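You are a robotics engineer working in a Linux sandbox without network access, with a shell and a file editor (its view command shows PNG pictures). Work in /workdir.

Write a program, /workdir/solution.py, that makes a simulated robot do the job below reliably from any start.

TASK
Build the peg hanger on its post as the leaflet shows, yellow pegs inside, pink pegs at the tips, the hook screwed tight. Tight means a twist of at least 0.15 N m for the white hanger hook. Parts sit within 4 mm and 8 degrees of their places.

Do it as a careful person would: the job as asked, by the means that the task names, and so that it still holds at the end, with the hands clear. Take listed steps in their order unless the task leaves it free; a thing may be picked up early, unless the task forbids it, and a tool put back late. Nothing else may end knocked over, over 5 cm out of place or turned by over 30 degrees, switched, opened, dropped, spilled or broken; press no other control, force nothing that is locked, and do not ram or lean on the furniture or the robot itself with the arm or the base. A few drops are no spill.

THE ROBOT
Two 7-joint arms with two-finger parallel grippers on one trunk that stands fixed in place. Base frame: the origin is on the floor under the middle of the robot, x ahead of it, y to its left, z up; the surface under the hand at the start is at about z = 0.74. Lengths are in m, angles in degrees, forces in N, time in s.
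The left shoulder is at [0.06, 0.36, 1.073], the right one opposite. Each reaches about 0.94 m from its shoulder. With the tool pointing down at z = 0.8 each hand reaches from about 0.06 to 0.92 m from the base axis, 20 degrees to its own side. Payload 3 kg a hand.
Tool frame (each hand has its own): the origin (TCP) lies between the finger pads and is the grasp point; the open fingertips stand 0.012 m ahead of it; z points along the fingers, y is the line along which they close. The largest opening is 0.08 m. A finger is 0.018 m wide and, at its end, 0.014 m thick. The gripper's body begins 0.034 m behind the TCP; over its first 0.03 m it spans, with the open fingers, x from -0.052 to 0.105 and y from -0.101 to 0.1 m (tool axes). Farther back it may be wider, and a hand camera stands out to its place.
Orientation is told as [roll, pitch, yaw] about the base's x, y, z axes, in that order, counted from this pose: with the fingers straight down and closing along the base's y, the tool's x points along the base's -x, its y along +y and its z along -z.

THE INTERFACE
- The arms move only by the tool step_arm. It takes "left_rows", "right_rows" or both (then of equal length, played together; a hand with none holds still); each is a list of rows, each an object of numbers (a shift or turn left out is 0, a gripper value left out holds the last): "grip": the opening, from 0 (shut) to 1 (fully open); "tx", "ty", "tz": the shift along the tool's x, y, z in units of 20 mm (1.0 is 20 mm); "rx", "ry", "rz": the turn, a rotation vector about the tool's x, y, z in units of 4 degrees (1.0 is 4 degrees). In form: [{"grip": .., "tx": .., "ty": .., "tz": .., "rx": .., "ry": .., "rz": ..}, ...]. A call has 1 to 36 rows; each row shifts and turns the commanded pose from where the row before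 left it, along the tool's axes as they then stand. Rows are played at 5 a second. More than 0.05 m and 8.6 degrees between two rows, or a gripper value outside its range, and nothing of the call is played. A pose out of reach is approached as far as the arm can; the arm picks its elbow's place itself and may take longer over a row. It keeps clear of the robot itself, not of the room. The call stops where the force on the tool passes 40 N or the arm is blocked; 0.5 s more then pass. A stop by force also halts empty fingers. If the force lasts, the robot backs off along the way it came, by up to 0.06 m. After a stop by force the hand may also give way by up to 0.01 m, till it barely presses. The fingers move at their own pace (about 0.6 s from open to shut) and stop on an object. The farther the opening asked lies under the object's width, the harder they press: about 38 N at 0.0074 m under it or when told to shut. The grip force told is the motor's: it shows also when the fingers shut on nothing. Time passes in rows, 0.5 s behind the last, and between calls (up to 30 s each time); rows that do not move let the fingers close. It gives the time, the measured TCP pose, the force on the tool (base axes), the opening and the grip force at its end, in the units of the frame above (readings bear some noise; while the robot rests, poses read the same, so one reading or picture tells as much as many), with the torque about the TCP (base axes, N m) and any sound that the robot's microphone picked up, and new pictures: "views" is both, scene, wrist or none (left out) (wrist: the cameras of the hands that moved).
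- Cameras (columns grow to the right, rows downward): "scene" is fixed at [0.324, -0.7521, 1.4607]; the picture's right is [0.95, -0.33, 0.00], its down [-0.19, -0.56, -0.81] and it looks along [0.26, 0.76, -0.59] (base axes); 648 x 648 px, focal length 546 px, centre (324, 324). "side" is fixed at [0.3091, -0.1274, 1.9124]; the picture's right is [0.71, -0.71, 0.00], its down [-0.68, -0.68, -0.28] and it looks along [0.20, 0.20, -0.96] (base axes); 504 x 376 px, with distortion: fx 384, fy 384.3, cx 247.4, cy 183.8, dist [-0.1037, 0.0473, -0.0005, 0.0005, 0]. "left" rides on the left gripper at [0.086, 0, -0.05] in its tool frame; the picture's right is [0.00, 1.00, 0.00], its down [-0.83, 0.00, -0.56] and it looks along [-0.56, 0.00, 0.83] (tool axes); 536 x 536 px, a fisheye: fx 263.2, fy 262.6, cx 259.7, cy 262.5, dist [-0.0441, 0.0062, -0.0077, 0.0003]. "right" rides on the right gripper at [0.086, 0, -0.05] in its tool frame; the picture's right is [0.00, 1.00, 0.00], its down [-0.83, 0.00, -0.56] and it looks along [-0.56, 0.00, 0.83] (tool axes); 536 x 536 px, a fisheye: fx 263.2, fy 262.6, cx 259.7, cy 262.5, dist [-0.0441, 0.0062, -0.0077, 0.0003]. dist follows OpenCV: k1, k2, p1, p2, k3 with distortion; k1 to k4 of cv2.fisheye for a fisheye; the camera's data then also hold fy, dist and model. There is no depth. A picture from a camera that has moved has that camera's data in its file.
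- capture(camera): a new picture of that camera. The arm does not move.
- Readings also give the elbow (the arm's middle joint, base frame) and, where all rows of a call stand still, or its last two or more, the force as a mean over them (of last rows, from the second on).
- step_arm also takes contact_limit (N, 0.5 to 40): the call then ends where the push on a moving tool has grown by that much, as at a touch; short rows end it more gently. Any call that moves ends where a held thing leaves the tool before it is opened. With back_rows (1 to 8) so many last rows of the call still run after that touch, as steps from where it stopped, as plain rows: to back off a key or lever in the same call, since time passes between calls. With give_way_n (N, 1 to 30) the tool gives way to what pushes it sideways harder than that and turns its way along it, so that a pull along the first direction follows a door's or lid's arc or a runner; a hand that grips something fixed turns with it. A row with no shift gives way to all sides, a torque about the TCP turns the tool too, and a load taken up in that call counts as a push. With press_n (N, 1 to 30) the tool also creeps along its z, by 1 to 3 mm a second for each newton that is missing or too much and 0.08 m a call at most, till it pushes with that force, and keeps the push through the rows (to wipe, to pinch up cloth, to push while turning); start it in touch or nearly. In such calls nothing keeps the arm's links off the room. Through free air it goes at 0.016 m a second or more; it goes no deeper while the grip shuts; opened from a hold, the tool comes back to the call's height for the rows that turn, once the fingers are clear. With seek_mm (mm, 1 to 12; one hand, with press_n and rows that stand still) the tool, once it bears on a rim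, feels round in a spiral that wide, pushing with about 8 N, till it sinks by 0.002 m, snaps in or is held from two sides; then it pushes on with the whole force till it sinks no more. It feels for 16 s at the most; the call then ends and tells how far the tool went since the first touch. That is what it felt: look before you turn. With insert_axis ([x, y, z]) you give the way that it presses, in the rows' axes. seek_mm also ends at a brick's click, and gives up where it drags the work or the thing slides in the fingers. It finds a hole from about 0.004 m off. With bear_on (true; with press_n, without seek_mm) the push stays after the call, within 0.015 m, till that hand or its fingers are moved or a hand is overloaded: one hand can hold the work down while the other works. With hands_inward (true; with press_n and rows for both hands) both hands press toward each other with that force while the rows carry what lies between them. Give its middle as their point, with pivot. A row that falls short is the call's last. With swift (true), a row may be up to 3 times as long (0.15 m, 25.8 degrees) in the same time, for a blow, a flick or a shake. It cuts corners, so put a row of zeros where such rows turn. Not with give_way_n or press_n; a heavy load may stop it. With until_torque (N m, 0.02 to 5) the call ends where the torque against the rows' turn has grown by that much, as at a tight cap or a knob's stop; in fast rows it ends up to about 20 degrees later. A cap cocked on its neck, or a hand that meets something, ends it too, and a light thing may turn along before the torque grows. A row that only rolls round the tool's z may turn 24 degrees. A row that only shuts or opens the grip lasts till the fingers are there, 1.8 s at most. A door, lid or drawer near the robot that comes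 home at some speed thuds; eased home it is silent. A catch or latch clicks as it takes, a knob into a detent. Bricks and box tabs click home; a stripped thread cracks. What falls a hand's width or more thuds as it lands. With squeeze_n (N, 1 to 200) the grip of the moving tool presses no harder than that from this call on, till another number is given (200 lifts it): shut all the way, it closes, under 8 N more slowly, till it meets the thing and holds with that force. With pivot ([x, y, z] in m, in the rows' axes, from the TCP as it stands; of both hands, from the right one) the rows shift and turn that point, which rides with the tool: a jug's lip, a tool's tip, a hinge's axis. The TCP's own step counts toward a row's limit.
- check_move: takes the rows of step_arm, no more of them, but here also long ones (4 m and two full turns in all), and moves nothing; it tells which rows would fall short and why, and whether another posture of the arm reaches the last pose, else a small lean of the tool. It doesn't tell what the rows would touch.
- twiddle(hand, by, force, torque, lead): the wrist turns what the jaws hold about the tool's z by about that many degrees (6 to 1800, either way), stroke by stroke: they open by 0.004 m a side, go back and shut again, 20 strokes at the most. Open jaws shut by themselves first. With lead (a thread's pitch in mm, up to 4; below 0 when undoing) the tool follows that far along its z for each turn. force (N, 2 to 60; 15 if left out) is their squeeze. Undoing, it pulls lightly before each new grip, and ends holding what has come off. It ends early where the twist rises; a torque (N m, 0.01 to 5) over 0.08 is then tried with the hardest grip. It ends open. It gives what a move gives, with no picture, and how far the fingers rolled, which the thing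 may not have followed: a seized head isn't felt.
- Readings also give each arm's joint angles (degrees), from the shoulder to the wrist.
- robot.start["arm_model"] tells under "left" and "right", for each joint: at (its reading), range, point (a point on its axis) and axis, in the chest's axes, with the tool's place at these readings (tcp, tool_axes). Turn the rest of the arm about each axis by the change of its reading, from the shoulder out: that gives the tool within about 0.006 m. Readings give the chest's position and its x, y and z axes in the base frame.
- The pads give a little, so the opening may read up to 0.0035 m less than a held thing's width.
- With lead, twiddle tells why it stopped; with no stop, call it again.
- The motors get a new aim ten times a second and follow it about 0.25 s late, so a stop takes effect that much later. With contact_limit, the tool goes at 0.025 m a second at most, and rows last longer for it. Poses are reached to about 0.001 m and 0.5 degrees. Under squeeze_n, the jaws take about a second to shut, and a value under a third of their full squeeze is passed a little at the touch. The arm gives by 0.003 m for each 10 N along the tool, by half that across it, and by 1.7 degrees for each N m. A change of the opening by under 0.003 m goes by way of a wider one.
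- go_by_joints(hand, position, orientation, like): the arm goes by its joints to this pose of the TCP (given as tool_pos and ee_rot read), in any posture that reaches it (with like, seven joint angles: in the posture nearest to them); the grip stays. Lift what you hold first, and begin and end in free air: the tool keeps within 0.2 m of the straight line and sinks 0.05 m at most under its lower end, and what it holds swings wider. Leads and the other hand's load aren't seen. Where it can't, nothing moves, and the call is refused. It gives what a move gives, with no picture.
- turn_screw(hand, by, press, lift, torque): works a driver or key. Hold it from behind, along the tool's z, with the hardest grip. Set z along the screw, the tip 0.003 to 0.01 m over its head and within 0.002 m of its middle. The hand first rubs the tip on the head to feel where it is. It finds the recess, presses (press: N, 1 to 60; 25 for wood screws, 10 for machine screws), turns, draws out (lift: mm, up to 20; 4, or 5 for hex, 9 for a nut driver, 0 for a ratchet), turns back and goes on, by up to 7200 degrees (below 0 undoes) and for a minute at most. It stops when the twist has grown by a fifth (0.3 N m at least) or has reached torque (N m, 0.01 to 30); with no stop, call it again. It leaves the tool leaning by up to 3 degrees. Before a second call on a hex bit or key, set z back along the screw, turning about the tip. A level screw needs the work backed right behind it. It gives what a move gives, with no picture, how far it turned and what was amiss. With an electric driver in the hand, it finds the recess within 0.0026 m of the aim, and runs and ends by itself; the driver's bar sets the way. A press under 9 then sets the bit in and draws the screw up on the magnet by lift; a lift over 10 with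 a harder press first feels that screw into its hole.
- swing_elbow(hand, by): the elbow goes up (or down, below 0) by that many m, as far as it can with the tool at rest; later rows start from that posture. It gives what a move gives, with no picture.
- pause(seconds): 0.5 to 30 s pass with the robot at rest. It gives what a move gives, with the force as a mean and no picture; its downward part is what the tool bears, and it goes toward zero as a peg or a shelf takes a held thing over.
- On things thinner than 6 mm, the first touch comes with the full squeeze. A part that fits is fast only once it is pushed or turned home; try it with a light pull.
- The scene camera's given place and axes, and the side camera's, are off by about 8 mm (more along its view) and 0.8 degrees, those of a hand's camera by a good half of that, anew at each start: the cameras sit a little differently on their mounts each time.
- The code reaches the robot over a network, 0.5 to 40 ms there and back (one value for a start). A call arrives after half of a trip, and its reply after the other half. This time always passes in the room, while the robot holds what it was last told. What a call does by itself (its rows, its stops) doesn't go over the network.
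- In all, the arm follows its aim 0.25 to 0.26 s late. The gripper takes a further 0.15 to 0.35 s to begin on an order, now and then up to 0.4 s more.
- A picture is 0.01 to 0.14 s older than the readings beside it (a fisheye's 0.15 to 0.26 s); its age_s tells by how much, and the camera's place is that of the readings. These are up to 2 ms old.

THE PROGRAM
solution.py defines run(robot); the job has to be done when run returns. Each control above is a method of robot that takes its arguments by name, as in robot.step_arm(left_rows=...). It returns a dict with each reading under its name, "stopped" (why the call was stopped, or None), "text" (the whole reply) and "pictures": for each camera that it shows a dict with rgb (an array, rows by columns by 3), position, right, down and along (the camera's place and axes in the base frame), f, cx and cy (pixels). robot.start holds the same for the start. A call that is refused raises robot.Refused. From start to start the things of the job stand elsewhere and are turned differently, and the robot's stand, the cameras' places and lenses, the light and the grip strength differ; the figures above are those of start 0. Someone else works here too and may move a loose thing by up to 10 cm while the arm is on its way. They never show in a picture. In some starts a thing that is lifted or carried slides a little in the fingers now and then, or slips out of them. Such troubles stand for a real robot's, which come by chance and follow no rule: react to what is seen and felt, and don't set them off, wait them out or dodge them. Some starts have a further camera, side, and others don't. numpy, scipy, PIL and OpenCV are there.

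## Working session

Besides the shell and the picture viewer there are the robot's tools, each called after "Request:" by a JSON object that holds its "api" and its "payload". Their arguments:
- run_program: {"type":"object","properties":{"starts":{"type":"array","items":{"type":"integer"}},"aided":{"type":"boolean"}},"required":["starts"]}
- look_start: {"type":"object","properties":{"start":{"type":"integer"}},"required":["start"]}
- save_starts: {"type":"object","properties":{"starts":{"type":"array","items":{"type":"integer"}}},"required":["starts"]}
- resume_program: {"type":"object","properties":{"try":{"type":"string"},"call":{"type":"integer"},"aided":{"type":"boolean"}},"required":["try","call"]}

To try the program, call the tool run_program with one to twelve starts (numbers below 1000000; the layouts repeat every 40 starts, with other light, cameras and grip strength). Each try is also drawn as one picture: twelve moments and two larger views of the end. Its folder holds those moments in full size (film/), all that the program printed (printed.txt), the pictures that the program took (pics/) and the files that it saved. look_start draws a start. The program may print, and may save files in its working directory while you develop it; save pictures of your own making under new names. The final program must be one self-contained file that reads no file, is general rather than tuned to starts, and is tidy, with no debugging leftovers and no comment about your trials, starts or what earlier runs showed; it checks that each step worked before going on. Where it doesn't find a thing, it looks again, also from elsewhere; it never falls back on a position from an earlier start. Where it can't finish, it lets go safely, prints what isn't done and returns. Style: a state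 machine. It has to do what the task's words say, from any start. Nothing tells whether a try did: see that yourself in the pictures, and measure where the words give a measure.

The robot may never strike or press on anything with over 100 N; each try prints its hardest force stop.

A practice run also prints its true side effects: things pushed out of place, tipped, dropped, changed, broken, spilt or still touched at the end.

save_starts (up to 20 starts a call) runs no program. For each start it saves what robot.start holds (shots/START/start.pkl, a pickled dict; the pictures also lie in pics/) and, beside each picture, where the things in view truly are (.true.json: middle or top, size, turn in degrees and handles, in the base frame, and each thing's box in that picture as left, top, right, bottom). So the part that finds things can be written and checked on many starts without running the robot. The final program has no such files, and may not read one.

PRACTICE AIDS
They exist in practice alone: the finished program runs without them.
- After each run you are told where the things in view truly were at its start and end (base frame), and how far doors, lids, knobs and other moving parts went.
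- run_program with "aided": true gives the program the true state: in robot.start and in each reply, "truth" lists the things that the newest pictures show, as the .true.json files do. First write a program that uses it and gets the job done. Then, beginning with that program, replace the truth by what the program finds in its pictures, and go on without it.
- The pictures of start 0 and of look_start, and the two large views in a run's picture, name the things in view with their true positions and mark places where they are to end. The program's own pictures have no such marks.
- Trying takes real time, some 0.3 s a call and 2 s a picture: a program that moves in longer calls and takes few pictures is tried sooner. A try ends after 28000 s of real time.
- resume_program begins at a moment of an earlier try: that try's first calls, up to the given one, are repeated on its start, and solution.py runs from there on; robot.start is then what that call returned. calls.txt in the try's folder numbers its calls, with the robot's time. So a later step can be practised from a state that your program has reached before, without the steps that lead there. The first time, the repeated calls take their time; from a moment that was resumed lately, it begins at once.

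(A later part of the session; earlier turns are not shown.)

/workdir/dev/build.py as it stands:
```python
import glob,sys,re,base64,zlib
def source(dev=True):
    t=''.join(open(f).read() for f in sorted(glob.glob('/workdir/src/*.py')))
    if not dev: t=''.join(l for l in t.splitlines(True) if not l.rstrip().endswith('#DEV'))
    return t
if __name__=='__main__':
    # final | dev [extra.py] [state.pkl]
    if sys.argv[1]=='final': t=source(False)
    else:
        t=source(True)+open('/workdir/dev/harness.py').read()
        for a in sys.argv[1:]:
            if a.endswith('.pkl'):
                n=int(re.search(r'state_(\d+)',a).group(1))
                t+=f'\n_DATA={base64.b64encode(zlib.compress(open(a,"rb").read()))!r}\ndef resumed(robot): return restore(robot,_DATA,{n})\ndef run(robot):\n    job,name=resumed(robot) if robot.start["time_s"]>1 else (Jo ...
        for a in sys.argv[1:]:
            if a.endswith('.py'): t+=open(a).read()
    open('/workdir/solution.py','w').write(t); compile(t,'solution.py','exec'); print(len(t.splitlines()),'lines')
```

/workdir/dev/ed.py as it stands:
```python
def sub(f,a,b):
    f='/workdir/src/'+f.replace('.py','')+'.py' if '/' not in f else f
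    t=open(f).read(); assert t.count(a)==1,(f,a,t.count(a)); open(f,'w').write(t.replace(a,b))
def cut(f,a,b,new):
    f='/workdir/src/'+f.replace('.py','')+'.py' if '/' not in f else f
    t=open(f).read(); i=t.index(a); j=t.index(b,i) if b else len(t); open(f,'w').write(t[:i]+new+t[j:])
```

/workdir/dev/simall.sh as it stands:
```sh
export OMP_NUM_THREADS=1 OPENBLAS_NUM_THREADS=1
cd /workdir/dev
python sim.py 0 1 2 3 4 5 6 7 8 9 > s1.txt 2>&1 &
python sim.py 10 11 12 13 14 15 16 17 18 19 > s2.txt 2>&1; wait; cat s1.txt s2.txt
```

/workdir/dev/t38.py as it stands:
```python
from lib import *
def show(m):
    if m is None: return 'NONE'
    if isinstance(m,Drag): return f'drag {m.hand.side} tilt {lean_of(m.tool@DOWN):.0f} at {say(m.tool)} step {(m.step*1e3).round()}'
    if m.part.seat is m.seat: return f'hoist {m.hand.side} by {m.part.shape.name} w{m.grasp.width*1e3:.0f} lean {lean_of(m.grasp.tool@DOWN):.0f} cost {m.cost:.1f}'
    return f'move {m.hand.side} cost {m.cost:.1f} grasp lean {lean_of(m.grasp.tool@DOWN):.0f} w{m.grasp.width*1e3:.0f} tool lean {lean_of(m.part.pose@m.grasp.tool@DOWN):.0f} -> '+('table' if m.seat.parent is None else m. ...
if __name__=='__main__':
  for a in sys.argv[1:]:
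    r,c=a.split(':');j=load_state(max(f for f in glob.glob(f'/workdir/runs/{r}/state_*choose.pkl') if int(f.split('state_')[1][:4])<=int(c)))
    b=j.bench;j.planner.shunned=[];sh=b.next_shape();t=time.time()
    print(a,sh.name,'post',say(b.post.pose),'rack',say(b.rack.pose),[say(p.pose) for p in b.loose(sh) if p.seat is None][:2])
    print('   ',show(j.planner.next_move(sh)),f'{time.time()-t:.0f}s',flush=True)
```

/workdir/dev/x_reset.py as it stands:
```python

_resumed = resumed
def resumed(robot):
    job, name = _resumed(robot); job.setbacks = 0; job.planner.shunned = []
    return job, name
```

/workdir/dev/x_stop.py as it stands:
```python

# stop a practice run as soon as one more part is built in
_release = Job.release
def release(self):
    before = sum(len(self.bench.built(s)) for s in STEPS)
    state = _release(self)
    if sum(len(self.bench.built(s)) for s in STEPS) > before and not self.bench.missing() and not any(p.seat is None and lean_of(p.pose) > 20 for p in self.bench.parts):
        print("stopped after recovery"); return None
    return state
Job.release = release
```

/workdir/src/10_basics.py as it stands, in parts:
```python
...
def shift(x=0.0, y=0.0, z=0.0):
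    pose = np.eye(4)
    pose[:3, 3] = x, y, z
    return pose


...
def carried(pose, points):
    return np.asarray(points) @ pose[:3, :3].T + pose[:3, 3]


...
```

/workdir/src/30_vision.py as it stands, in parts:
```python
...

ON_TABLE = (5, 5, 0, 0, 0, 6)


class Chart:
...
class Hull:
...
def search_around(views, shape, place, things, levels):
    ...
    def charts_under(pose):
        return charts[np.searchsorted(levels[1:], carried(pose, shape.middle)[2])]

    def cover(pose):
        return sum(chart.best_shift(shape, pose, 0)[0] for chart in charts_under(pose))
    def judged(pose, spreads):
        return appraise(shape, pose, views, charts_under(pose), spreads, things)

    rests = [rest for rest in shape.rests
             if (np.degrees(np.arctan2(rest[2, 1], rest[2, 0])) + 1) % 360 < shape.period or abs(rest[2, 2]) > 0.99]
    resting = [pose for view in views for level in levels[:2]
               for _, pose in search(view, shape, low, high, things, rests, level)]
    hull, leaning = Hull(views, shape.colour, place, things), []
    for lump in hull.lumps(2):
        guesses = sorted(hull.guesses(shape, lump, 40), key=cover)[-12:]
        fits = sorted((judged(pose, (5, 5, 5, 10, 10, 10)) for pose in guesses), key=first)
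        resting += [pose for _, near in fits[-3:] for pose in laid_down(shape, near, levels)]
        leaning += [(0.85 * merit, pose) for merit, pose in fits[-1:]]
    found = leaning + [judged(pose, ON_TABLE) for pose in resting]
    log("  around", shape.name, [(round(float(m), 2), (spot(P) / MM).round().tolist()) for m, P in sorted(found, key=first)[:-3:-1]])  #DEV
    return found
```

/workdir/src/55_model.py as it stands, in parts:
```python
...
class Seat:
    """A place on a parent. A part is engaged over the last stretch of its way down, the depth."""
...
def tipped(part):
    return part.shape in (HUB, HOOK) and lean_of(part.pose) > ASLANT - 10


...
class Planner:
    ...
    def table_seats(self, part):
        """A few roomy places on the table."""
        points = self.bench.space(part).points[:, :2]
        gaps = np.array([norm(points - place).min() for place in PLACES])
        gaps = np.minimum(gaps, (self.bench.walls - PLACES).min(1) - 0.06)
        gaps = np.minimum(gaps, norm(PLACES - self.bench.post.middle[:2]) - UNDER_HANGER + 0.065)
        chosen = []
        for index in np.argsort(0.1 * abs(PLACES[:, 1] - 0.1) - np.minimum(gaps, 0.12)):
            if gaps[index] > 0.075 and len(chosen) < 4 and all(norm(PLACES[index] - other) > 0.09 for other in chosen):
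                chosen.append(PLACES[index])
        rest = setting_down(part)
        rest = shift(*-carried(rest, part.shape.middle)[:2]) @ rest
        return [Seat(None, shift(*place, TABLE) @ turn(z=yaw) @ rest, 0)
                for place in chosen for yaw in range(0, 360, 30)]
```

View /workdir/dev/a.png

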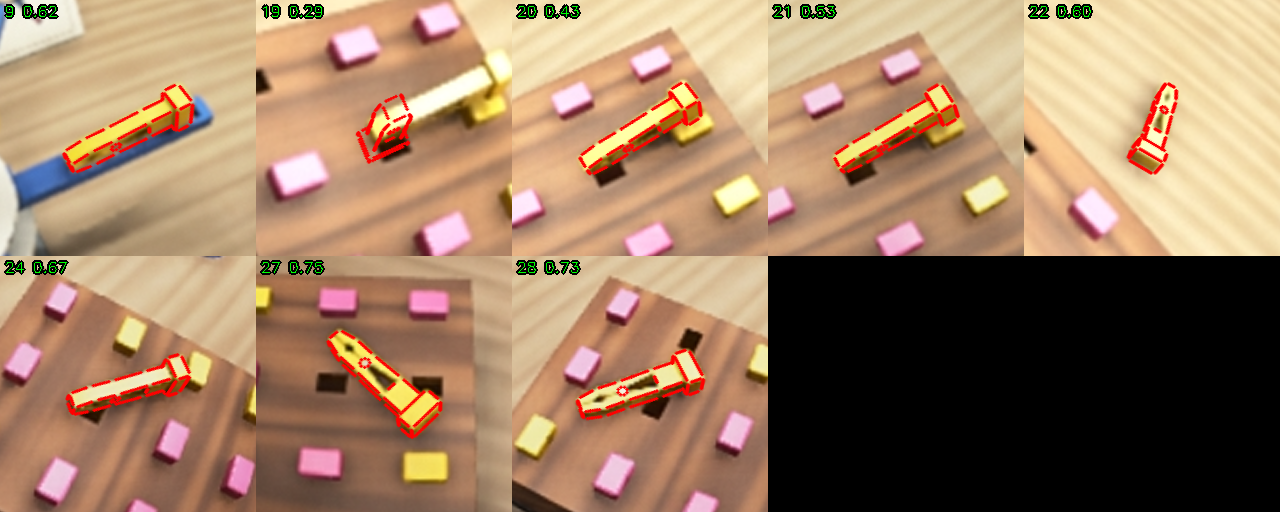

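```bash
cd /workdir/dev && cat > /tmp/e7.py <<'EOF'
from ed import *
sub('30_vision','carried(pose, shape.middle)[2])]\n\n    def cover','carried(pose, shape.cloud)[:, 2].max())]\n\n    def cover')
sub('30_vision','''        fits = sorted((judged(pose, (5, 5, 5, 10, 10, 10)) for pose in guesses), key=first)
''','''        fits = sorted((judged(pose, ANYHOW) for pose in guesses), key=first)
''')
sub('30_vision','''        leaning += [(0.85 * merit, pose) for merit, pose in fits[-1:]]
    found = leaning + [judged(pose, ON_TABLE) for pose in resting]
''','''        leaning.append(fits[-1])
    found = sorted((judged(pose, ON_TABLE) for pose in resting), key=first)
    leaning += [judged(judged(pose, ANYHOW)[1], ANYHOW) for _, pose in found[-2:]]
    found += [(0.85 * merit, pose) for merit, pose in leaning]
''')
sub('30_vision','ON_TABLE = (5, 5, 0, 0, 0, 6)\n','ON_TABLE = (5, 5, 0, 0, 0, 6)\nANYHOW = (5, 5, 5, 10, 10, 10)\n')
EOF
PYTHONPATH=/workdir/dev python /tmp/e7.py; export OMP_NUM_THREADS=1 OPENBLAS_NUM_THREADS=1; (timeout 570 python t38.py 029_start81:630 029_start86:667 029_start86:690 029_start86:575 2>&1 | grep -v Warn | cut -c1-170 > g2.txt) & timeout 570 python t59.py a 0 5 7 8 19 20 21 24 33 34 | cut -c1-100; wait; cat g2.txt; grep -n "def \|^for" t4[0-5].py t3[0-7].py | cut -c1-90 | head -30
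```

```text
0 /023_start2 574 [(0.64, [627.0, -127.0, 752.0]), (0.63, [627.0, -127.0, 752.0])] 7s
5 025_start40 362 [(0.61, [722.0, 67.0, 798.0]), (0.61, [722.0, 67.0, 798.0])] 7s
7 025_start52 435 [(0.52, [508.0, -23.0, 798.0]), (0.52, [508.0, -23.0, 798.0])] 9s
8 025_start52 555 [(0.64, [508.0, -22.0, 798.0]), (0.63, [508.0, -22.0, 798.0])] 11s
19 029_start81 561 [(0.29, [589.0, -109.0, 780.0]), (0.28, [569.0, -150.0, 795.0])] 7s
20 029_start81 602 [(0.55, [576.0, -142.0, 822.0]), (0.55, [576.0, -142.0, 822.0])] 11s
21 029_start81 652 [(0.53, [575.0, -143.0, 821.0]), (0.53, [575.0, -143.0, 821.0])] 10s
24 029_start86 452 [(0.67, [494.0, -216.0, 813.0]), (0.67, [494.0, -216.0, 813.0])] 5s
33 029_start92 527 [(0.39, [813.0, -11.0, 798.0]), (0.36, [655.0, -29.0, 747.0])] 12s
34 029_start92 562 [(0.42, [655.0, -29.0, 747.0]), (0.41, [814.0, -11.0, 798.0])] 10s
029_start81:630 yellow peg post [710.  149.8 740. ] [0. 0. 0.] rack [559.7 -88.7 738.7] [165.4   0.    0. ] ['[ 583.6 -144.   813. ] [ 84.1 -85.4   0. ]']
    move right cost 18.0 grasp lean 90 w8 tool lean 5 -> table[430.  105.9 750. ] [ 90.  -85.4   0. ] 6s
029_start86:667 yellow peg post [660.   49.6 740. ] [-0.  0.  0.] rack [ 491.3 -183.3  739. ] [14.8  0.   0. ] ['[445.1 -32.8 750. ] [-21.4 -85.4   0. ]', '[ 492.4 -212.1
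    move right cost 9.5 grasp lean 50 w14 tool lean 35 -> arm[659.6 -45.7 846.1] [-89.7   0.    0. ] 0s
029_start86:690 yellow peg post [660.   49.6 740. ] [-0.  0.  0.] rack [ 491.3 -183.3  739. ] [14.8  0.   0. ] ['[445.1 -32.8 750. ] [-21.4 -85.4   0. ]', '[ 509.8 -222.7
    move right cost 9.0 grasp lean 50 w14 tool lean 35 -> arm[659.6 -45.7 846.1] [-89.7   0.    0. ] 0s
029_start86:575 yellow peg post [660.   49.6 740. ] [-0.  0.  0.] rack [ 491.3 -182.6  739.5] [14.8  0.   0. ] ['[538.6 -76.7 750. ] [ 11.7 -85.4   0. ]']
    hoist left by hook w9 lean 0 cost 0.0 63s
t40.py:2:for f in sorted(glob.glob('/workdir/runs/0[12][0-9]_*/log.txt')):
t41.py:4:for n in (38,39):
t41.py:9:for n in (40,):
t41.py:12:for n in (46,48,50):
t42.py:5:for R in sorted(glob.glob('/workdir/runs/02[245]_*')):
t43.py:5:def nm(s,sh):
t45.py:4:for s in map(int,sys.argv[1:]):
t30.py:4:def r(s,h,goal,op):
t30.py:10:for s in sys.argv[1:]: trial(int(s))
t31.py:3:for run,vs,c,mid in (('025_start49',(16,17,18),57,(.687,.005)),('025_start46',(28
t32.py:3:for f in glob.glob('/workdir/runs/02[1-5]_*/log.txt'):
t32.py:13:for k in sorted(st):
t33.py:4:for n in (86,87):
t34.py:2:for f in sorted(glob.glob('/workdir/runs/02[2-5]_*/log.txt')):
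t35.py:2:for s in (HUB,ARM,HOOK,PEGS['pink']):
t37.py:2:for s in (HUB,ARM,HOOK,PEGS['pink']): print(s.name,[(round(lean_of(r)),round(np.d
t37.py:3:for h in (0,90):
```

```bash
cd /workdir && (nohup bash dev/simall.sh > /dev/null 2>&1 &) ; ls runs/029_start97/state_*choose.pkl | xargs -n1 basename | tr '\n' ' '; ls runs/029_start89/state_*choose.pkl | xargs -n1 basename | tr '\n' ' '; f=$(ls runs/029_start89/state_02[78]*choose.pkl | tail -1); echo $f; python dev/build.py dev $f dev/x_reset.py dev/x_stop.py
```

```text
state_0053_choose.pkl state_0082_choose.pkl state_0103_choose.pkl state_0129_choose.pkl state_0176_choose.pkl state_0200_choose.pkl state_0212_choose.pkl state_0253_choose.pkl state_0271_choose.pkl state_0290_choose.pkl state_0309_choose.pkl state_0332_choose.pkl state_0358_choose.pkl state_0384_choose.pkl state_0418_choose.pkl state_0443_choose.pkl state_0466_choose.pkl state_0486_choose.pkl state_0502_choose.pkl state_0522_choose.pkl state_0539_choose.pkl state_0555_choose.pkl state_0571_choose.pkl state_0587_choose.pkl state_0603_choose.pkl state_0619_choose.pkl state_0636_choose.pkl state_0658_choose.pkl state_0674_choose.pkl state_0690_choose.pkl state_0706_choose.pkl state_0722_choose.pkl state_0739_choose.pkl state_0761_choose.pkl state_0777_choose.pkl state_0799_choose.pkl state_0815_choose.pkl state_0047_choose.pkl state_0068_choose.pkl state_0088_choose.pkl state_0111_choose.pkl state_0135_choose.pkl state_0156_choose.pkl state_0178_choose.pkl state_0204_choose.pkl state_0229_choose.pkl state_0255_choose.pkl state_0284_choose.pkl state_0300_choose.pkl state_0316_choose.pkl state_0332_choose.pkl state_0350_choose.pkl state_0367_choose.pkl state_0383_choose.pkl state_0401_choose.pkl state_0420_choose.pkl state_0439_choose.pkl state_0458_choose.pkl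 state_0474_choose.pkl state_0490_choose.pkl state_0506_choose.pkl state_0522_choose.pkl state_0538_choose.pkl state_0554_choose.pkl state_0570_choose.pkl state_0586_choose.pkl state_0605_choose.pkl state_0621_choose.pkl state_0640_choose.pkl state_0657_choose.pkl state_0676_choose.pkl runs/029_start89/state_0284_choose.pkl
2515 lines
```

Request:
{"api": "resume_program", "payload": {"try": "029_start89", "call": 284}}

```text
start 89: the program ran to its end; ended at 509 s after 52 calls; force stops 0; side effects: none; picture: runs/031_start89/film.png
truly, at the start (base frame, m): white hanger hub middle [0.686, -0.011, 0.765], turned -152.0 degrees; blue hanger arm middle [0.415, 0.408, 0.75], turned 168.0 degrees; yellow hanger peg middle [0.513, -0.135, 0.778], turned -87.0 degrees; pink hanger peg middle [0.516, -0.185, 0.778], turned -87.0 degrees; blue hanger arm middle [0.631, 0.482, 0.75], turned -153.0 degrees; yellow hanger peg middle [0.564, -0.233, 0.778], turned -87.0 degrees; pink hanger peg middle [0.559, -0.133, 0.778], turned -87.0 degrees; blue hanger arm middle [0.68, 0.261, 0.75], turned 24.0 degrees; yellow hanger peg middle [0.518, -0.235, 0.778], turned -87.0 degrees; pink hanger peg middle [0.562, -0.183, 0.778], turned -87.0 degrees; blue hanger arm middle [0.614, 0.369, 0.75], turned -54.0 degrees; yellow hanger peg middle [0.607, -0.18, 0.778], turned -87.0 degrees; pink hanger peg middle [0.605, -0.13, 0.778], turned -87.0 degrees; blue hanger arm middle [0.483, 0.288, 0.75], turned 152.0 degrees; yellow hanger peg middle [0.61, -0.23, 0.778], turned -87.0 degrees; pink hanger peg middle [0.656, -0.228, 0.778], turned -87.0 degrees
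truly, at the end (base frame, m): white hanger hub middle [0.66, 0.15, 0.843], turned -149.0 degrees; blue hanger arm middle [0.74, 0.106, 0.844], turned -29.0 degrees; yellow hanger peg middle [0.513, -0.135, 0.778], turned -87.0 degrees; pink hanger peg middle [0.516, -0.185, 0.778], turned -87.0 degrees; blue hanger arm middle [0.658, 0.242, 0.844], turned 91.0 degrees; yellow hanger peg middle [0.564, -0.233, 0.778], turned -87.0 degrees; pink hanger peg middle [0.559, -0.133, 0.778], turned -87.0 degrees; blue hanger arm middle [0.738, 0.198, 0.844], turned 31.0 degrees; yellow hanger peg middle [0.518, -0.235, 0.778], turned -87.0 degrees; pink hanger peg middle [0.562, -0.183, 0.778], turned -87.0 degrees; blue hanger arm middle [0.662, 0.058, 0.844], turned -89.0 degrees; yellow hanger peg middle [0.607, -0.18, 0.778], turned -87.0 degrees; pink hanger peg middle [0.605, -0.13, 0.778], turned -87.0 degrees; blue hanger arm middle [0.581, 0.102, 0.844], turned -149.0 degrees; yellow hanger peg middle [0.61, -0.23, 0.778], turned -87.0 degrees; pink hanger peg middle [0.656, -0.228, 0.778], turned -87.0 degrees
stopped after recovery
```

```bash
cd /workdir; grep -E "\] move|SETBACK|found|grip 0|inserted|seated|SOUND" runs/031_start89/log.txt | sed -E 's/ +/ /g' | cut -c1-170; pgrep -f sim.py | wc -l; grep -v "^ " dev/s1.txt dev/s2.txt | sed -E 's/ [LR][a-z](\/[0-9]+)?w?( |$)/ /g; s/ [LR][a-z](\/[0-9]+)?w?( |$)/ /g; s/ [LR][a-z](\/[0-9]+)?w?( |$)/ /g; s/ +/ /g' | cut -c12-220
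```

```text
[ 418.3 c284 v0] move right hook [798.9 -80.3 783.1] [174.4 6.4 113.3] -> [391.8 15.6 776.8] [77.7 5.7 54.8] cost 5.4 grasp [18.5 32. 2.2] [150. 0. -90.]
[ 426.5 c287 v1] refit hook [800.5 -81.5 782.9] [174. 6.4 113.3] moved [2. 0.4] match 0.56
[ 432.1 c292 v1] grip 0.0036 [0.2 0.2 0. ]
[ 445.5 c302 v2] inserted to -0.7
[ 461.8 c313 v5] found hook [371.9 16.4 740. ] [-112.2 0. 0. ] 0.73
[ 461.8 c313 v5] move left hook [371.9 16.4 740. ] [-112.2 0. 0. ] -> [660. 150.1 864.9] [31.1 0. 0. ] cost 1.5 grasp [ 0. 0. 91.2] [180. 0. 180.]
[ 485.9 c317 v6] refit hook [371.9 16.3 739.7] [-112.1 0. 0. ] moved [0.3 0.1] match 0.71
[ 491.3 c322 v6] grip 0.0084 [-0.3 -0.1 0.1]
[ 505.3 c332 v7] inserted to -0.8
[ 508.6 c336 v8] refit hook [659.8 150.2 864.4] [31.9 0. 0.1] moved [0.6 0.8] match 0.72
[ 508.6 c336 v8] seated [-0.1 0.1 -0.5] [0.8 0.2 0.3]
0
0 Rh/10 Lp/5 40s 
1 RELAY:La/10w RELAY:La/10w RELAY:La/20w(6) Rh/30w(9) Lp/10 51s 
2 RELAY:Law Rh/30(6) Ly/25(6) Rp 39s 
3 RELAY:La/10w Rh/20 TOWl[-27. -17. 0.](-1) Lp 37s 
4 La/20(7) RELAY:La/20w(6) Rh/40(7) RELAY:Ry Rp/30w(8) 39s 
5 Rh/30w(8) RELAY:La/20w(8) TOWl[ 1. -38. 0.](0) Lp/5 41s 
6 RELAY:Ra/20w(5) RELAY:La/20w(6) Ly 43s 
7 RELAY:La/10(5) Ry Rp/30(5) 36s 
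8 RELAY:La/45w(10) La/10(6) Ry Lp 41s 
9 Rh/10 Lp 27s 
10 DRAGl[906. 354. 750.][-39. -9.]/19 RELAY:La/30(7) Ry 52s 
11 La/20(6) RELAY:La/20w(6) Ly Lp/15(6) 48s 
12 Rh/40(7) Ly Lp 40s 
13 DRAGl[803. 88. 750.][-3. 20.]/6 RELAY:Law RELAY:La/20w Rh/30(5) RELAY:Ry Rp/30w(8) Lp/30w(7) 55s 
14 DRAGr[ 657. -111. 750.][ 7. -70.]/16 Rh TOWl[-32. -21. 0.](-1) Lp 70s 
15 RELAY:La/10w Ly/10(6) RELAY:Ry Lp/10(6) Rp/30(6) 43s 
16 RELAY:Law Ly Lp 38s 
17 Rh/30 Lp/5 34s 
18 RELAY:Ra/10w(5) Ry/10 Lp 31s 
19 Ra/40(9) Rh/30w(8) RELAY:Ry Ly/30(6) Rp/30w(11) Lp/5(5) 38s 
```

View /workdir/runs/031_start89/film.png

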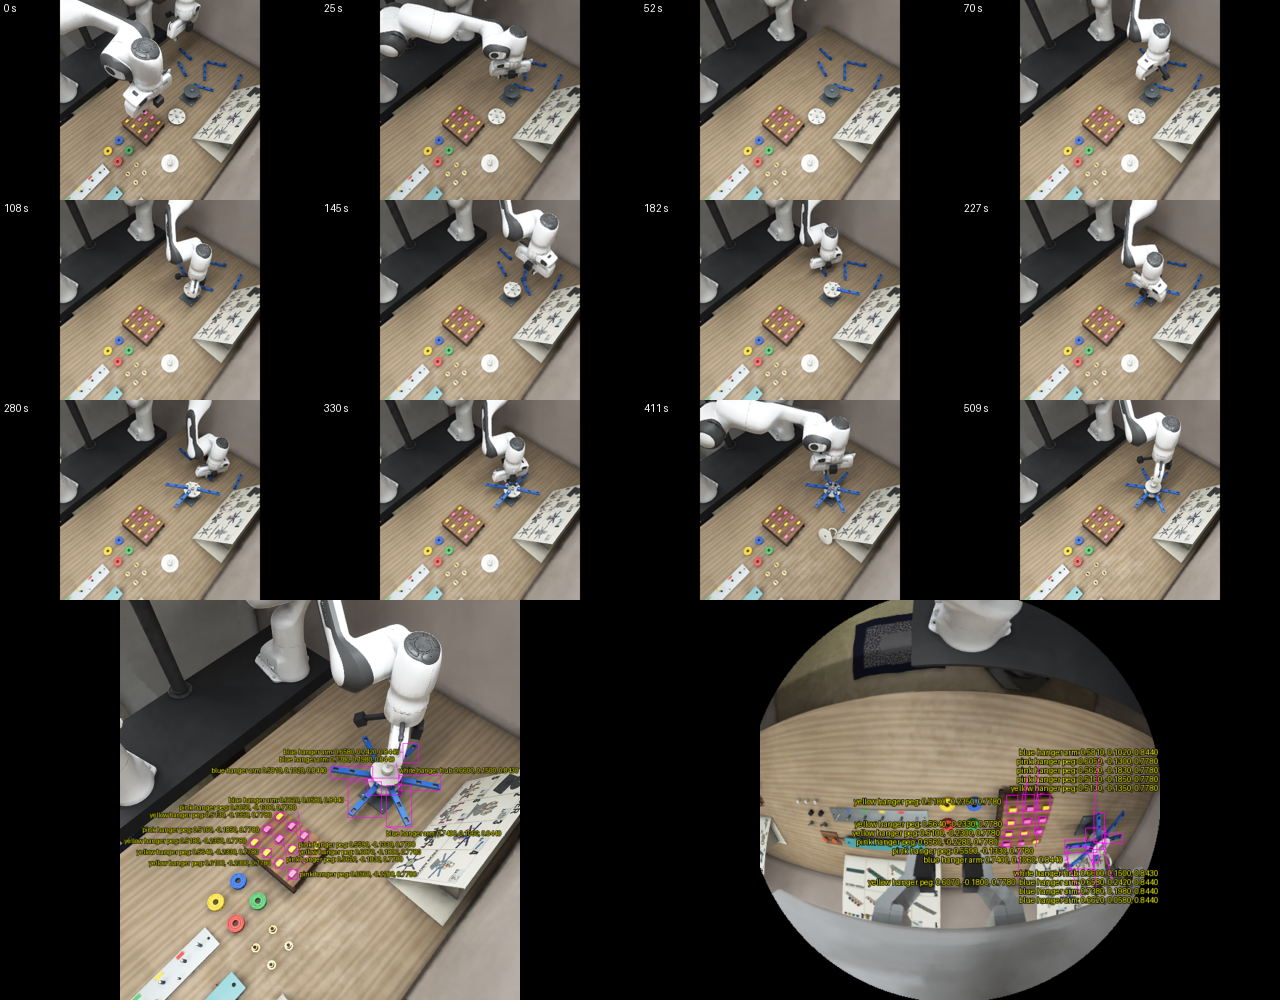

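```bash
cd /workdir && cat > /tmp/e8.py <<'EOF'
from ed import *
sub('55_model','''        rest = shift(*-carried(rest, part.shape.middle)[:2]) @ rest
        return [Seat(None''','''        rest = shift(*-carried(rest, part.shape.centre if tipped(part) else part.shape.middle)[:2]) @ rest
        return [Seat(None''')
EOF
PYTHONPATH=/workdir/dev python /tmp/e8.py; python dev/build.py dev dev/x_drop2.py
```

```text
2527 lines
```

Request:
{"api": "run_program", "payload": {"starts": [121,122,123,124,127,128,130,133]}}

```text
start 121: the program ran to its end; ended at 2200 s after 1295 calls; force stops 0; side effects: none; picture: runs/032_start121/film.png
truly, at the start (base frame, m): white hanger hub middle [0.573, 0.123, 0.765], turned -154.0 degrees; blue hanger arm middle [0.851, 0.207, 0.75], turned -88.0 degrees; yellow hanger peg middle [0.505, -0.024, 0.778], turned -104.0 degrees; pink hanger peg middle [0.492, -0.072, 0.778], turned -104.0 degrees; blue hanger arm middle [0.558, 0.412, 0.75], turned 42.0 degrees; yellow hanger peg middle [0.524, -0.132, 0.778], turned -104.0 degrees; pink hanger peg middle [0.549, -0.035, 0.778], turned -104.0 degrees; blue hanger arm middle [0.69, 0.237, 0.75], turned 3.0 degrees; yellow hanger peg middle [0.48, -0.12, 0.778], turned -104.0 degrees; pink hanger peg middle [0.537, -0.083, 0.778], turned -104.0 degrees; blue hanger arm middle [0.479, 0.277, 0.75], turned 118.0 degrees; yellow hanger peg middle [0.581, -0.095, 0.778], turned -104.0 degrees; pink hanger peg middle [0.594, -0.046, 0.778], turned -104.0 degrees; blue hanger arm middle [0.754, 0.405, 0.75], turned -64.0 degrees; yellow hanger peg middle [0.569, -0.143, 0.778], turned -104.0 degrees; pink hanger peg middle [0.613, -0.155, 0.778],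 turned -104.0 degrees
truly, at the end (base frame, m): white hanger hub middle [0.71, 0.15, 0.843], turned -150.0 degrees; blue hanger arm middle [0.789, 0.103, 0.846], turned -31.0 degrees; yellow hanger peg middle [0.708, 0.054, 0.822], turned -92.0 degrees; pink hanger peg middle [0.706, 0.007, 0.822], turned -94.0 degrees; blue hanger arm middle [0.71, 0.242, 0.846], turned 90.0 degrees; yellow hanger peg middle [0.627, 0.103, 0.822], turned 31.0 degrees; pink hanger peg middle [0.835, 0.222, 0.822], turned -150.0 degrees; blue hanger arm middle [0.789, 0.196, 0.846], turned 30.0 degrees; yellow hanger peg middle [0.627, 0.199, 0.822], turned -30.0 degrees; pink hanger peg middle [0.71, 0.294, 0.822], turned -89.0 degrees; blue hanger arm middle [0.631, 0.196, 0.846], turned 150.0 degrees; yellow hanger peg middle [0.71, 0.246, 0.822], turned 91.0 degrees; pink hanger peg middle [0.833, 0.076, 0.822], turned 149.0 degrees; blue hanger arm middle [0.63, 0.105, 0.846], turned -151.0 degrees; yellow hanger peg middle [0.793, 0.198, 0.822], turned -150.0 degrees; pink hanger peg middle [0.585, 0.223, 0.822], turned -29.0 degrees
Setback: the hub slipped out.
Setback: the arm slipped out.
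Setback: the arm slipped out.
Setback: the arm is not where it was.
Setback: the hook slipped out.
Setback: the yellow peg slipped out.
Setback: the yellow peg slipped out.
Setback: the yellow peg is not where it was.
Setback: the pink peg slipped out.
Setback: the pink peg slipped out.
solution.py:1958: UserWarning: Gimbal lock detected. Setting third angle to zero since it is not possible to uniquely determine all angles.
  state = state()
The hanger is built.

start 122: the program ran to its end; ended at 2211 s after 1148 calls; force stops 0; side effects: none; picture: runs/032_start122/film.png
truly, at the start (base frame, m): white hanger hub middle [0.685, -0.089, 0.765], turned -7.0 degrees; blue hanger arm middle [0.732, 0.286, 0.75], turned 30.0 degrees; yellow hanger peg middle [0.557, -0.236, 0.778], turned -90.0 degrees; pink hanger peg middle [0.557, -0.286, 0.778], turned -90.0 degrees; blue hanger arm middle [0.596, 0.399, 0.75], turned 10.0 degrees; yellow hanger peg middle [0.603, -0.336, 0.778], turned -90.0 degrees; pink hanger peg middle [0.603, -0.236, 0.778], turned -90.0 degrees; blue hanger arm middle [0.857, 0.409, 0.75], turned 9.0 degrees; yellow hanger peg middle [0.557, -0.336, 0.778], turned -90.0 degrees; pink hanger peg middle [0.603, -0.286, 0.778], turned -90.0 degrees; blue hanger arm middle [0.562, -0.062, 0.75], turned 106.0 degrees; yellow hanger peg middle [0.649, -0.285, 0.778], turned -90.0 degrees; pink hanger peg middle [0.649, -0.235, 0.778], turned -90.0 degrees; blue hanger arm middle [0.498, 0.081, 0.75], turned 170.0 degrees; yellow hanger peg middle [0.649, -0.335, 0.778], turned -90.0 degrees; pink hanger peg middle [0.695, -0.335, 0.778], turned -90.0 degrees
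truly, at the end (base frame, m): white hanger hub middle [0.66, 0.05, 0.843], turned 28.0 degrees; blue hanger arm middle [0.663, 0.142, 0.846], turned 89.0 degrees; yellow hanger peg middle [0.745, 0.096, 0.822], turned -151.0 degrees; pink hanger peg middle [0.557, -0.286, 0.778], turned -89.0 degrees; blue hanger arm middle [0.58, 0.006, 0.846], turned -151.0 degrees; yellow hanger peg middle [0.657, -0.046, 0.822], turned -91.0 degrees; pink hanger peg middle [0.73, 0.027, 0.746], turned 9.0 degrees; blue hanger arm middle [0.658, -0.042, 0.846], turned -91.0 degrees; yellow hanger peg middle [0.663, 0.146, 0.822], turned -91.0 degrees; pink hanger peg middle [0.603, -0.285, 0.778], turned -89.0 degrees; blue hanger arm middle [0.738, 0.002, 0.846], turned -31.0 degrees; yellow hanger peg middle [0.578, 0.099, 0.822], turned 149.0 degrees; pink hanger peg middle [0.648, -0.235, 0.778], turned -89.0 degrees; blue hanger arm middle [0.582, 0.097, 0.846], turned 149.0 degrees; yellow hanger peg middle [0.576, 0.004, 0.822], turned -150.0 degrees; pink hanger peg middle [0.695, -0.334, 0.778], turned -89.0 degrees
Setback: the arm slipped out.
Setback: the arm slipped out.
solution.py:1958: UserWarning: Gimbal lock detected. Setting third angle to zero since it is not possible to uniquely determine all angles.
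  state = state()
Setback: the hook slipped out.
Setback: the yellow peg slipped out.
Setback: the yellow peg slipped out.
Setback: the yellow peg slipped out.
Setback: the pink peg slipped out.
There is no way to bring the next pink peg.
Not done: 6 x pink peg not placed

start 123: the program ran to its end; ended at 369 s after 174 calls; force stops 0; side effects: none; picture: runs/032_start123/film.png
truly, at the start (base frame, m): white hanger hub middle [0.783, -0.204, 0.765], turned 67.0 degrees; blue hanger arm middle [0.721, 0.317, 0.75], turned 88.0 degrees; yellow hanger peg middle [0.403, -0.132, 0.778], turned -57.0 degrees; pink hanger peg middle [0.43, -0.174, 0.778], turned -57.0 degrees; blue hanger arm middle [0.595, 0.317, 0.75], turned -111.0 degrees; yellow hanger peg middle [0.496, -0.19, 0.778], turned -57.0 degrees; pink hanger peg middle [0.441, -0.107, 0.778], turned -57.0 degrees; blue hanger arm middle [0.517, 0.03, 0.75], turned 167.0 degrees; yellow hanger peg middle [0.458, -0.216, 0.778], turned -57.0 degrees; pink hanger peg middle [0.469, -0.149, 0.778], turned -57.0 degrees; blue hanger arm middle [0.49, 0.256, 0.75], turned -39.0 degrees; yellow hanger peg middle [0.507, -0.123, 0.778], turned -57.0 degrees; pink hanger peg middle [0.48, -0.081, 0.778], turned -57.0 degrees; blue hanger arm middle [0.67, 0.453, 0.75], turned 84.0 degrees; yellow hanger peg middle [0.535, -0.165, 0.778], turned -57.0 degrees; pink hanger peg middle [0.573, -0.14, 0.778], turned -57.0 degrees
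truly, at the end (base frame, m): white hanger hub middle [0.706, -0.02, 0.79], turned 51.0 degrees; blue hanger arm middle [0.721, 0.317, 0.75], turned 88.0 degrees; yellow hanger peg middle [0.403, -0.132, 0.778], turned -57.0 degrees; pink hanger peg middle [0.43, -0.174, 0.778], turned -57.0 degrees; blue hanger arm middle [0.595, 0.317, 0.75], turned -111.0 degrees; yellow hanger peg middle [0.496, -0.19, 0.778], turned -57.0 degrees; pink hanger peg middle [0.441, -0.107, 0.778], turned -57.0 degrees; blue hanger arm middle [0.517, 0.03, 0.75], turned 167.0 degrees; yellow hanger peg middle [0.458, -0.216, 0.778], turned -57.0 degrees; pink hanger peg middle [0.469, -0.149, 0.778], turned -57.0 degrees; blue hanger arm middle [0.49, 0.256, 0.75], turned -39.0 degrees; yellow hanger peg middle [0.507, -0.123, 0.778], turned -57.0 degrees; pink hanger peg middle [0.48, -0.081, 0.778], turned -57.0 degrees; blue hanger arm middle [0.67, 0.453, 0.75], turned 84.0 degrees; yellow hanger peg middle [0.535, -0.165, 0.778], turned -57.0 degrees; pink hanger peg middle [0.573, -0.14, 0.778], turned -57.0 degrees
Setback: the arm is not where it was.
Setback: the hub slipped out.
Setback: no hub is in sight.
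Setback: no hub is in sight.
Not done: 1 x hub not placed, 6 x arm not placed, 1 x hook not placed, 6 x yellow peg not placed, 6 x pink peg not placed, hook not screwed tight

start 124: the program ran to its end; ended at 1451 s after 947 calls; force stops 0; side effects: none; picture: runs/032_start124/film.png
truly, at the start (base frame, m): white hanger hub middle [0.633, -0.021, 0.765], turned 49.0 degrees; blue hanger arm middle [0.546, 0.494, 0.75], turned 127.0 degrees; yellow hanger peg middle [0.59, -0.155, 0.778], turned -107.0 degrees; pink hanger peg middle [0.576, -0.203, 0.778], turned -107.0 degrees; blue hanger arm middle [0.835, 0.222, 0.75], turned 90.0 degrees; yellow hanger peg middle [0.606, -0.264, 0.778], turned -107.0 degrees; pink hanger peg middle [0.634, -0.168, 0.778], turned -107.0 degrees; blue hanger arm middle [0.513, 0.102, 0.75], turned 176.0 degrees; yellow hanger peg middle [0.562, -0.251, 0.778], turned -107.0 degrees; pink hanger peg middle [0.62, -0.216, 0.778], turned -107.0 degrees; blue hanger arm middle [0.499, 0.276, 0.75], turned 160.0 degrees; yellow hanger peg middle [0.664, -0.229, 0.778], turned -107.0 degrees; pink hanger peg middle [0.678, -0.182, 0.778], turned -107.0 degrees; blue hanger arm middle [0.683, 0.321, 0.75], turned -41.0 degrees; yellow hanger peg middle [0.65, -0.277, 0.778], turned -107.0 degrees; pink hanger peg middle [0.694, -0.29, 0.778], turned -107.0 degrees
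truly, at the end (base frame, m): white hanger hub middle [0.71, 0.1, 0.843], turned 30.0 degrees; blue hanger arm middle [0.79, 0.053, 0.846], turned -30.0 degrees; yellow hanger peg middle [0.793, 0.052, 0.822], turned 150.0 degrees; pink hanger peg middle [0.835, 0.028, 0.822], turned 149.0 degrees; blue hanger arm middle [0.631, 0.145, 0.846], turned 150.0 degrees; yellow hanger peg middle [0.627, 0.147, 0.822], turned 151.0 degrees; pink hanger peg middle [0.835, 0.171, 0.822], turned -151.0 degrees; blue hanger arm middle [0.631, 0.053, 0.846], turned -150.0 degrees; yellow hanger peg middle [0.793, 0.147, 0.822], turned -150.0 degrees; pink hanger peg middle [0.585, 0.027, 0.822], turned 30.0 degrees; blue hanger arm middle [0.711, 0.191, 0.846], turned 90.0 degrees; yellow hanger peg middle [0.711, 0.195, 0.822], turned -91.0 degrees; pink hanger peg middle [0.711, 0.244, 0.822], turned 90.0 degrees; blue hanger arm middle [0.71, 0.008, 0.846], turned -90.0 degrees; yellow hanger peg middle [0.627, 0.051, 0.822], turned -149.0 degrees; pink hanger peg middle [0.586, 0.171, 0.822], turned 151.0 degrees
Setback: the arm is not where it was.
Setback: the arm slipped out.
Setback: the arm slipped out.
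Setback: the yellow peg slipped out.
Setback: the yellow peg slipped out.
Setback: the pink peg slipped out.
Setback: the pink peg slipped out.
solution.py:1958: UserWarning: Gimbal lock detected. Setting third angle to zero since it is not possible to uniquely determine all angles.
  state = state()
The hanger is built.

start 127: the program ran to its end; ended at 1680 s after 1079 calls; force stops 0; side effects: none; picture: runs/032_start127/film.png
truly, at the start (base frame, m): white hanger hub middle [0.758, -0.111, 0.765], turned -122.0 degrees; blue hanger arm middle [0.732, 0.158, 0.75], turned -49.0 degrees; yellow hanger peg middle [0.465, -0.193, 0.778], turned -76.0 degrees; pink hanger peg middle [0.478, -0.241, 0.778], turned -76.0 degrees; blue hanger arm middle [0.65, 0.362, 0.75], turned -26.0 degrees; yellow hanger peg middle [0.535, -0.278, 0.778], turned -76.0 degrees; pink hanger peg middle [0.51, -0.181, 0.778], turned -76.0 degrees; blue hanger arm middle [0.473, 0.279, 0.75], turned 136.0 degrees; yellow hanger peg middle [0.49, -0.289, 0.778], turned -76.0 degrees; pink hanger peg middle [0.522, -0.23, 0.778], turned -76.0 degrees; blue hanger arm middle [0.596, -0.035, 0.75], turned -130.0 degrees; yellow hanger peg middle [0.567, -0.218, 0.778], turned -76.0 degrees; pink hanger peg middle [0.554, -0.17, 0.778], turned -76.0 degrees; blue hanger arm middle [0.837, 0.385, 0.75], turned -122.0 degrees; yellow hanger peg middle [0.579, -0.267, 0.778], turned -76.0 degrees; pink hanger peg middle [0.624, -0.255, 0.778], turned -76.0 degrees
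truly, at the end (base frame, m): white hanger hub middle [0.71, 0.05, 0.843], turned -150.0 degrees; blue hanger arm middle [0.79, 0.096, 0.846], turned 30.0 degrees; yellow hanger peg middle [0.793, 0.001, 0.822], turned 149.0 degrees; pink hanger peg middle [0.71, 0.194, 0.822], turned -91.0 degrees; blue hanger arm middle [0.631, 0.003, 0.846], turned -149.0 degrees; yellow hanger peg middle [0.626, 0.097, 0.822], turned 151.0 degrees; pink hanger peg middle [0.585, 0.12, 0.822], turned -29.0 degrees; blue hanger arm middle [0.71, 0.142, 0.846], turned 90.0 degrees; yellow hanger peg middle [0.71, 0.147, 0.822], turned -89.0 degrees; pink hanger peg middle [0.834, 0.122, 0.822], turned -150.0 degrees; blue hanger arm middle [0.711, -0.041, 0.846], turned -89.0 degrees; yellow hanger peg middle [0.711, -0.046, 0.822], turned -89.0 degrees; pink hanger peg middle [0.834, -0.023, 0.822], turned -31.0 degrees; blue hanger arm middle [0.789, 0.003, 0.846], turned -31.0 degrees; yellow hanger peg middle [0.627, 0.001, 0.822], turned 32.0 degrees; pink hanger peg middle [0.586, -0.024, 0.822], turned -147.0 degrees
Setback: the arm slipped out.
Setback: the arm slipped out.
Setback: the yellow peg slipped out.
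Setback: the yellow peg slipped out.
Setback: the pink peg slipped out.
Setback: the pink peg slipped out.
The hanger is built.

start 128: the program ran to its end; ended at 2325 s after 1322 calls; force stops 1, the hardest at 40 N; side effects: none; picture: runs/032_start128/film.png
truly, at the start (base frame, m): white hanger hub middle [0.732, -0.198, 0.765], turned -7.0 degrees; blue hanger arm middle [0.512, 0.269, 0.75], turned 122.0 degrees; yellow hanger peg middle [0.495, -0.117, 0.778], turned -122.0 degrees; pink hanger peg middle [0.468, -0.159, 0.778], turned -122.0 degrees; blue hanger arm middle [0.73, 0.365, 0.75], turned 98.0 degrees; yellow hanger peg middle [0.48, -0.226, 0.778], turned -122.0 degrees; pink hanger peg middle [0.534, -0.142, 0.778], turned -122.0 degrees; blue hanger arm middle [0.684, 0.232, 0.75], turned 167.0 degrees; yellow hanger peg middle [0.441, -0.201, 0.778], turned -122.0 degrees; pink hanger peg middle [0.507, -0.184, 0.778], turned -122.0 degrees; blue hanger arm middle [0.524, 0.02, 0.75], turned 133.0 degrees; yellow hanger peg middle [0.546, -0.209, 0.778], turned -122.0 degrees; pink hanger peg middle [0.572, -0.166, 0.778], turned -122.0 degrees; blue hanger arm middle [0.756, 0.141, 0.75], turned -33.0 degrees; yellow hanger peg middle [0.519, -0.251, 0.778], turned -122.0 degrees; pink hanger peg middle [0.558, -0.275, 0.778], turned -122.0 degrees
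truly, at the end (base frame, m): white hanger hub middle [0.66, 0.1, 0.843], turned 30.0 degrees; blue hanger arm middle [0.581, 0.054, 0.846], turned -150.0 degrees; yellow hanger peg middle [0.66, 0.005, 0.822], turned -90.0 degrees; pink hanger peg middle [0.785, 0.171, 0.822], turned 30.0 degrees; blue hanger arm middle [0.66, 0.008, 0.846], turned -90.0 degrees; yellow hanger peg middle [0.743, 0.148, 0.822], turned -150.0 degrees; pink hanger peg middle [0.536, 0.172, 0.822], turned 150.0 degrees; blue hanger arm middle [0.66, 0.192, 0.846], turned 90.0 degrees; yellow hanger peg middle [0.661, 0.196, 0.822], turned 90.0 degrees; pink hanger peg middle [0.66, 0.243, 0.822], turned -90.0 degrees; blue hanger arm middle [0.74, 0.145, 0.846], turned 30.0 degrees; yellow hanger peg middle [0.743, 0.052, 0.822], turned 150.0 degrees; pink hanger peg middle [0.784, 0.028, 0.822], turned 150.0 degrees; blue hanger arm middle [0.581, 0.146, 0.846], turned 150.0 degrees; yellow hanger peg middle [0.578, 0.052, 0.822], turned 30.0 degrees; pink hanger peg middle [0.66, -0.044, 0.822], turned -90.0 degrees
Setback: the arm slipped out.
Setback: the arm is not where it was.
Setback: the arm is not where it was.
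solution.py:1958: UserWarning: Gimbal lock detected. Setting third angle to zero since it is not possible to uniquely determine all angles.
  state = state()
Setback: the arm slipped out.
Setback: the arm slipped out.
Setback: the arm slipped out.
Setback: the arm slipped out.
Setback: the hook slipped out.
Setback: the yellow peg slipped out.
Setback: the yellow peg slipped out.
Setback: the pink peg slipped out.
Setback: the pink peg slipped out.
The hanger is built.

start 130: the program ran to its end; ended at 925 s after 435 calls; force stops 0; side effects: none; picture: runs/032_start130/film.png
truly, at the start (base frame, m): white hanger hub middle [0.56, -0.077, 0.765], turned 44.0 degrees; blue hanger arm middle [0.504, 0.34, 0.75], turned 35.0 degrees; yellow hanger peg middle [0.518, -0.221, 0.778], turned -86.0 degrees; pink hanger peg middle [0.522, -0.271, 0.778], turned -86.0 degrees; blue hanger arm middle [0.642, 0.436, 0.75], turned 110.0 degrees; yellow hanger peg middle [0.572, -0.317, 0.778], turned -86.0 degrees; pink hanger peg middle [0.564, -0.217, 0.778], turned -86.0 degrees; blue hanger arm middle [0.416, 0.178, 0.75], turned 103.0 degrees; yellow hanger peg middle [0.526, -0.32, 0.778], turned -86.0 degrees; pink hanger peg middle [0.568, -0.267, 0.778], turned -86.0 degrees; blue hanger arm middle [0.719, 0.192, 0.75], turned 34.0 degrees; yellow hanger peg middle [0.614, -0.263, 0.778], turned -86.0 degrees; pink hanger peg middle [0.61, -0.214, 0.778], turned -86.0 degrees; blue hanger arm middle [0.565, 0.188, 0.75], turned 63.0 degrees; yellow hanger peg middle [0.618, -0.313, 0.778], turned -86.0 degrees; pink hanger peg middle [0.664, -0.31, 0.778], turned -86.0 degrees
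truly, at the end (base frame, m): white hanger hub middle [0.66, 0.05, 0.843], turned -147.0 degrees; blue hanger arm middle [0.665, -0.042, 0.844], turned -87.0 degrees; yellow hanger peg middle [0.518, -0.221, 0.778], turned -86.0 degrees; pink hanger peg middle [0.522, -0.271, 0.778], turned -86.0 degrees; blue hanger arm middle [0.655, 0.141, 0.844], turned 93.0 degrees; yellow hanger peg middle [0.572, -0.317, 0.778], turned -86.0 degrees; pink hanger peg middle [0.564, -0.217, 0.778], turned -86.0 degrees; blue hanger arm middle [0.578, 0.091, 0.844], turned 153.0 degrees; yellow hanger peg middle [0.526, -0.32, 0.778], turned -86.0 degrees; pink hanger peg middle [0.568, -0.267, 0.778], turned -86.0 degrees; blue hanger arm middle [0.737, 0.1, 0.849], turned 33.0 degrees; yellow hanger peg middle [0.614, -0.263, 0.778], turned -86.0 degrees; pink hanger peg middle [0.61, -0.214, 0.778], turned -86.0 degrees; blue hanger arm middle [0.583, 0.0, 0.844], turned -147.0 degrees; yellow hanger peg middle [0.618, -0.313, 0.778], turned -86.0 degrees; pink hanger peg middle [0.664, -0.31, 0.778], turned -86.0 degrees
Setback: the arm slipped out.
Setback: the arm slipped out.
Setback: the arm is not in its seat.
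solution.py:1958: UserWarning: Gimbal lock detected. Setting third angle to zero since it is not possible to uniquely determine all angles.
  state = state()
Setback: the arm does not come free.
Setback: the arm slipped out.
Setback: the arm is not where it was.
Setback: the arm is not in its seat.
There is no way to bring the next arm.
Not done: 2 x arm not placed, 1 x hook not placed, 6 x yellow peg not placed, 6 x pink peg not placed, hook not screwed tight

start 133: the program ran to its end; ended at 2433 s after 1388 calls; force stops 0; side effects: none; picture: runs/032_start133/film.png
truly, at the start (base frame, m): white hanger hub middle [0.495, 0.016, 0.765], turned 23.0 degrees; blue hanger arm middle [0.5, 0.182, 0.75], turned -96.0 degrees; yellow hanger peg middle [0.622, -0.155, 0.778], turned -100.0 degrees; pink hanger peg middle [0.613, -0.205, 0.778], turned -100.0 degrees; blue hanger arm middle [0.673, 0.287, 0.75], turned -127.0 degrees; yellow hanger peg middle [0.65, -0.262, 0.778], turned -100.0 degrees; pink hanger peg middle [0.667, -0.163, 0.778], turned -100.0 degrees; blue hanger arm middle [0.711, 0.198, 0.75], turned 7.0 degrees; yellow hanger peg middle [0.604, -0.254, 0.778], turned -100.0 degrees; pink hanger peg middle [0.658, -0.213, 0.778], turned -100.0 degrees; blue hanger arm middle [0.803, 0.088, 0.75], turned -105.0 degrees; yellow hanger peg middle [0.704, -0.221, 0.778], turned -100.0 degrees; pink hanger peg middle [0.713, -0.172, 0.778], turned -100.0 degrees; blue hanger arm middle [0.741, 0.487, 0.75], turned 73.0 degrees; yellow hanger peg middle [0.695, -0.27, 0.778], turned -100.0 degrees; pink hanger peg middle [0.74, -0.278, 0.778], turned -100.0 degrees
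truly, at the end (base frame, m): white hanger hub middle [0.71, 0.1, 0.843], turned 30.0 degrees; blue hanger arm middle [0.709, 0.008, 0.846], turned -90.0 degrees; yellow hanger peg middle [0.793, 0.053, 0.822], turned 151.0 degrees; pink hanger peg middle [0.834, 0.173, 0.822], turned -149.0 degrees; blue hanger arm middle [0.709, 0.192, 0.846], turned 90.0 degrees; yellow hanger peg middle [0.627, 0.052, 0.822], turned -150.0 degrees; pink hanger peg middle [0.835, 0.03, 0.822], turned -29.0 degrees; blue hanger arm middle [0.789, 0.146, 0.846], turned 31.0 degrees; yellow hanger peg middle [0.709, 0.196, 0.822], turned -89.0 degrees; pink hanger peg middle [0.709, 0.243, 0.822], turned -90.0 degrees; blue hanger arm middle [0.63, 0.146, 0.846], turned 150.0 degrees; yellow hanger peg middle [0.627, 0.147, 0.822], turned -30.0 degrees; pink hanger peg middle [0.586, 0.028, 0.822], turned -150.0 degrees; blue hanger arm middle [0.789, 0.055, 0.846], turned -29.0 degrees; yellow hanger peg middle [0.71, 0.004, 0.822], turned -90.0 degrees; pink hanger peg middle [0.585, 0.171, 0.822], turned -30.0 degrees
Setback: the arm is not where it was.
Setback: the arm slipped out.
Setback: the arm slipped out.
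Setback: no free way for the right hand.
Setback: the hook slipped out.
Setback: the yellow peg slipped out.
Setback: the yellow peg slipped out.
Setback: the pink peg slipped out.
Setback: the pink peg is not where it was.
solution.py:1958: UserWarning: Gimbal lock detected. Setting third angle to zero since it is not possible to uniquely determine all angles.
  state = state()
Setback: the pink peg slipped out.
The hanger is built.
```

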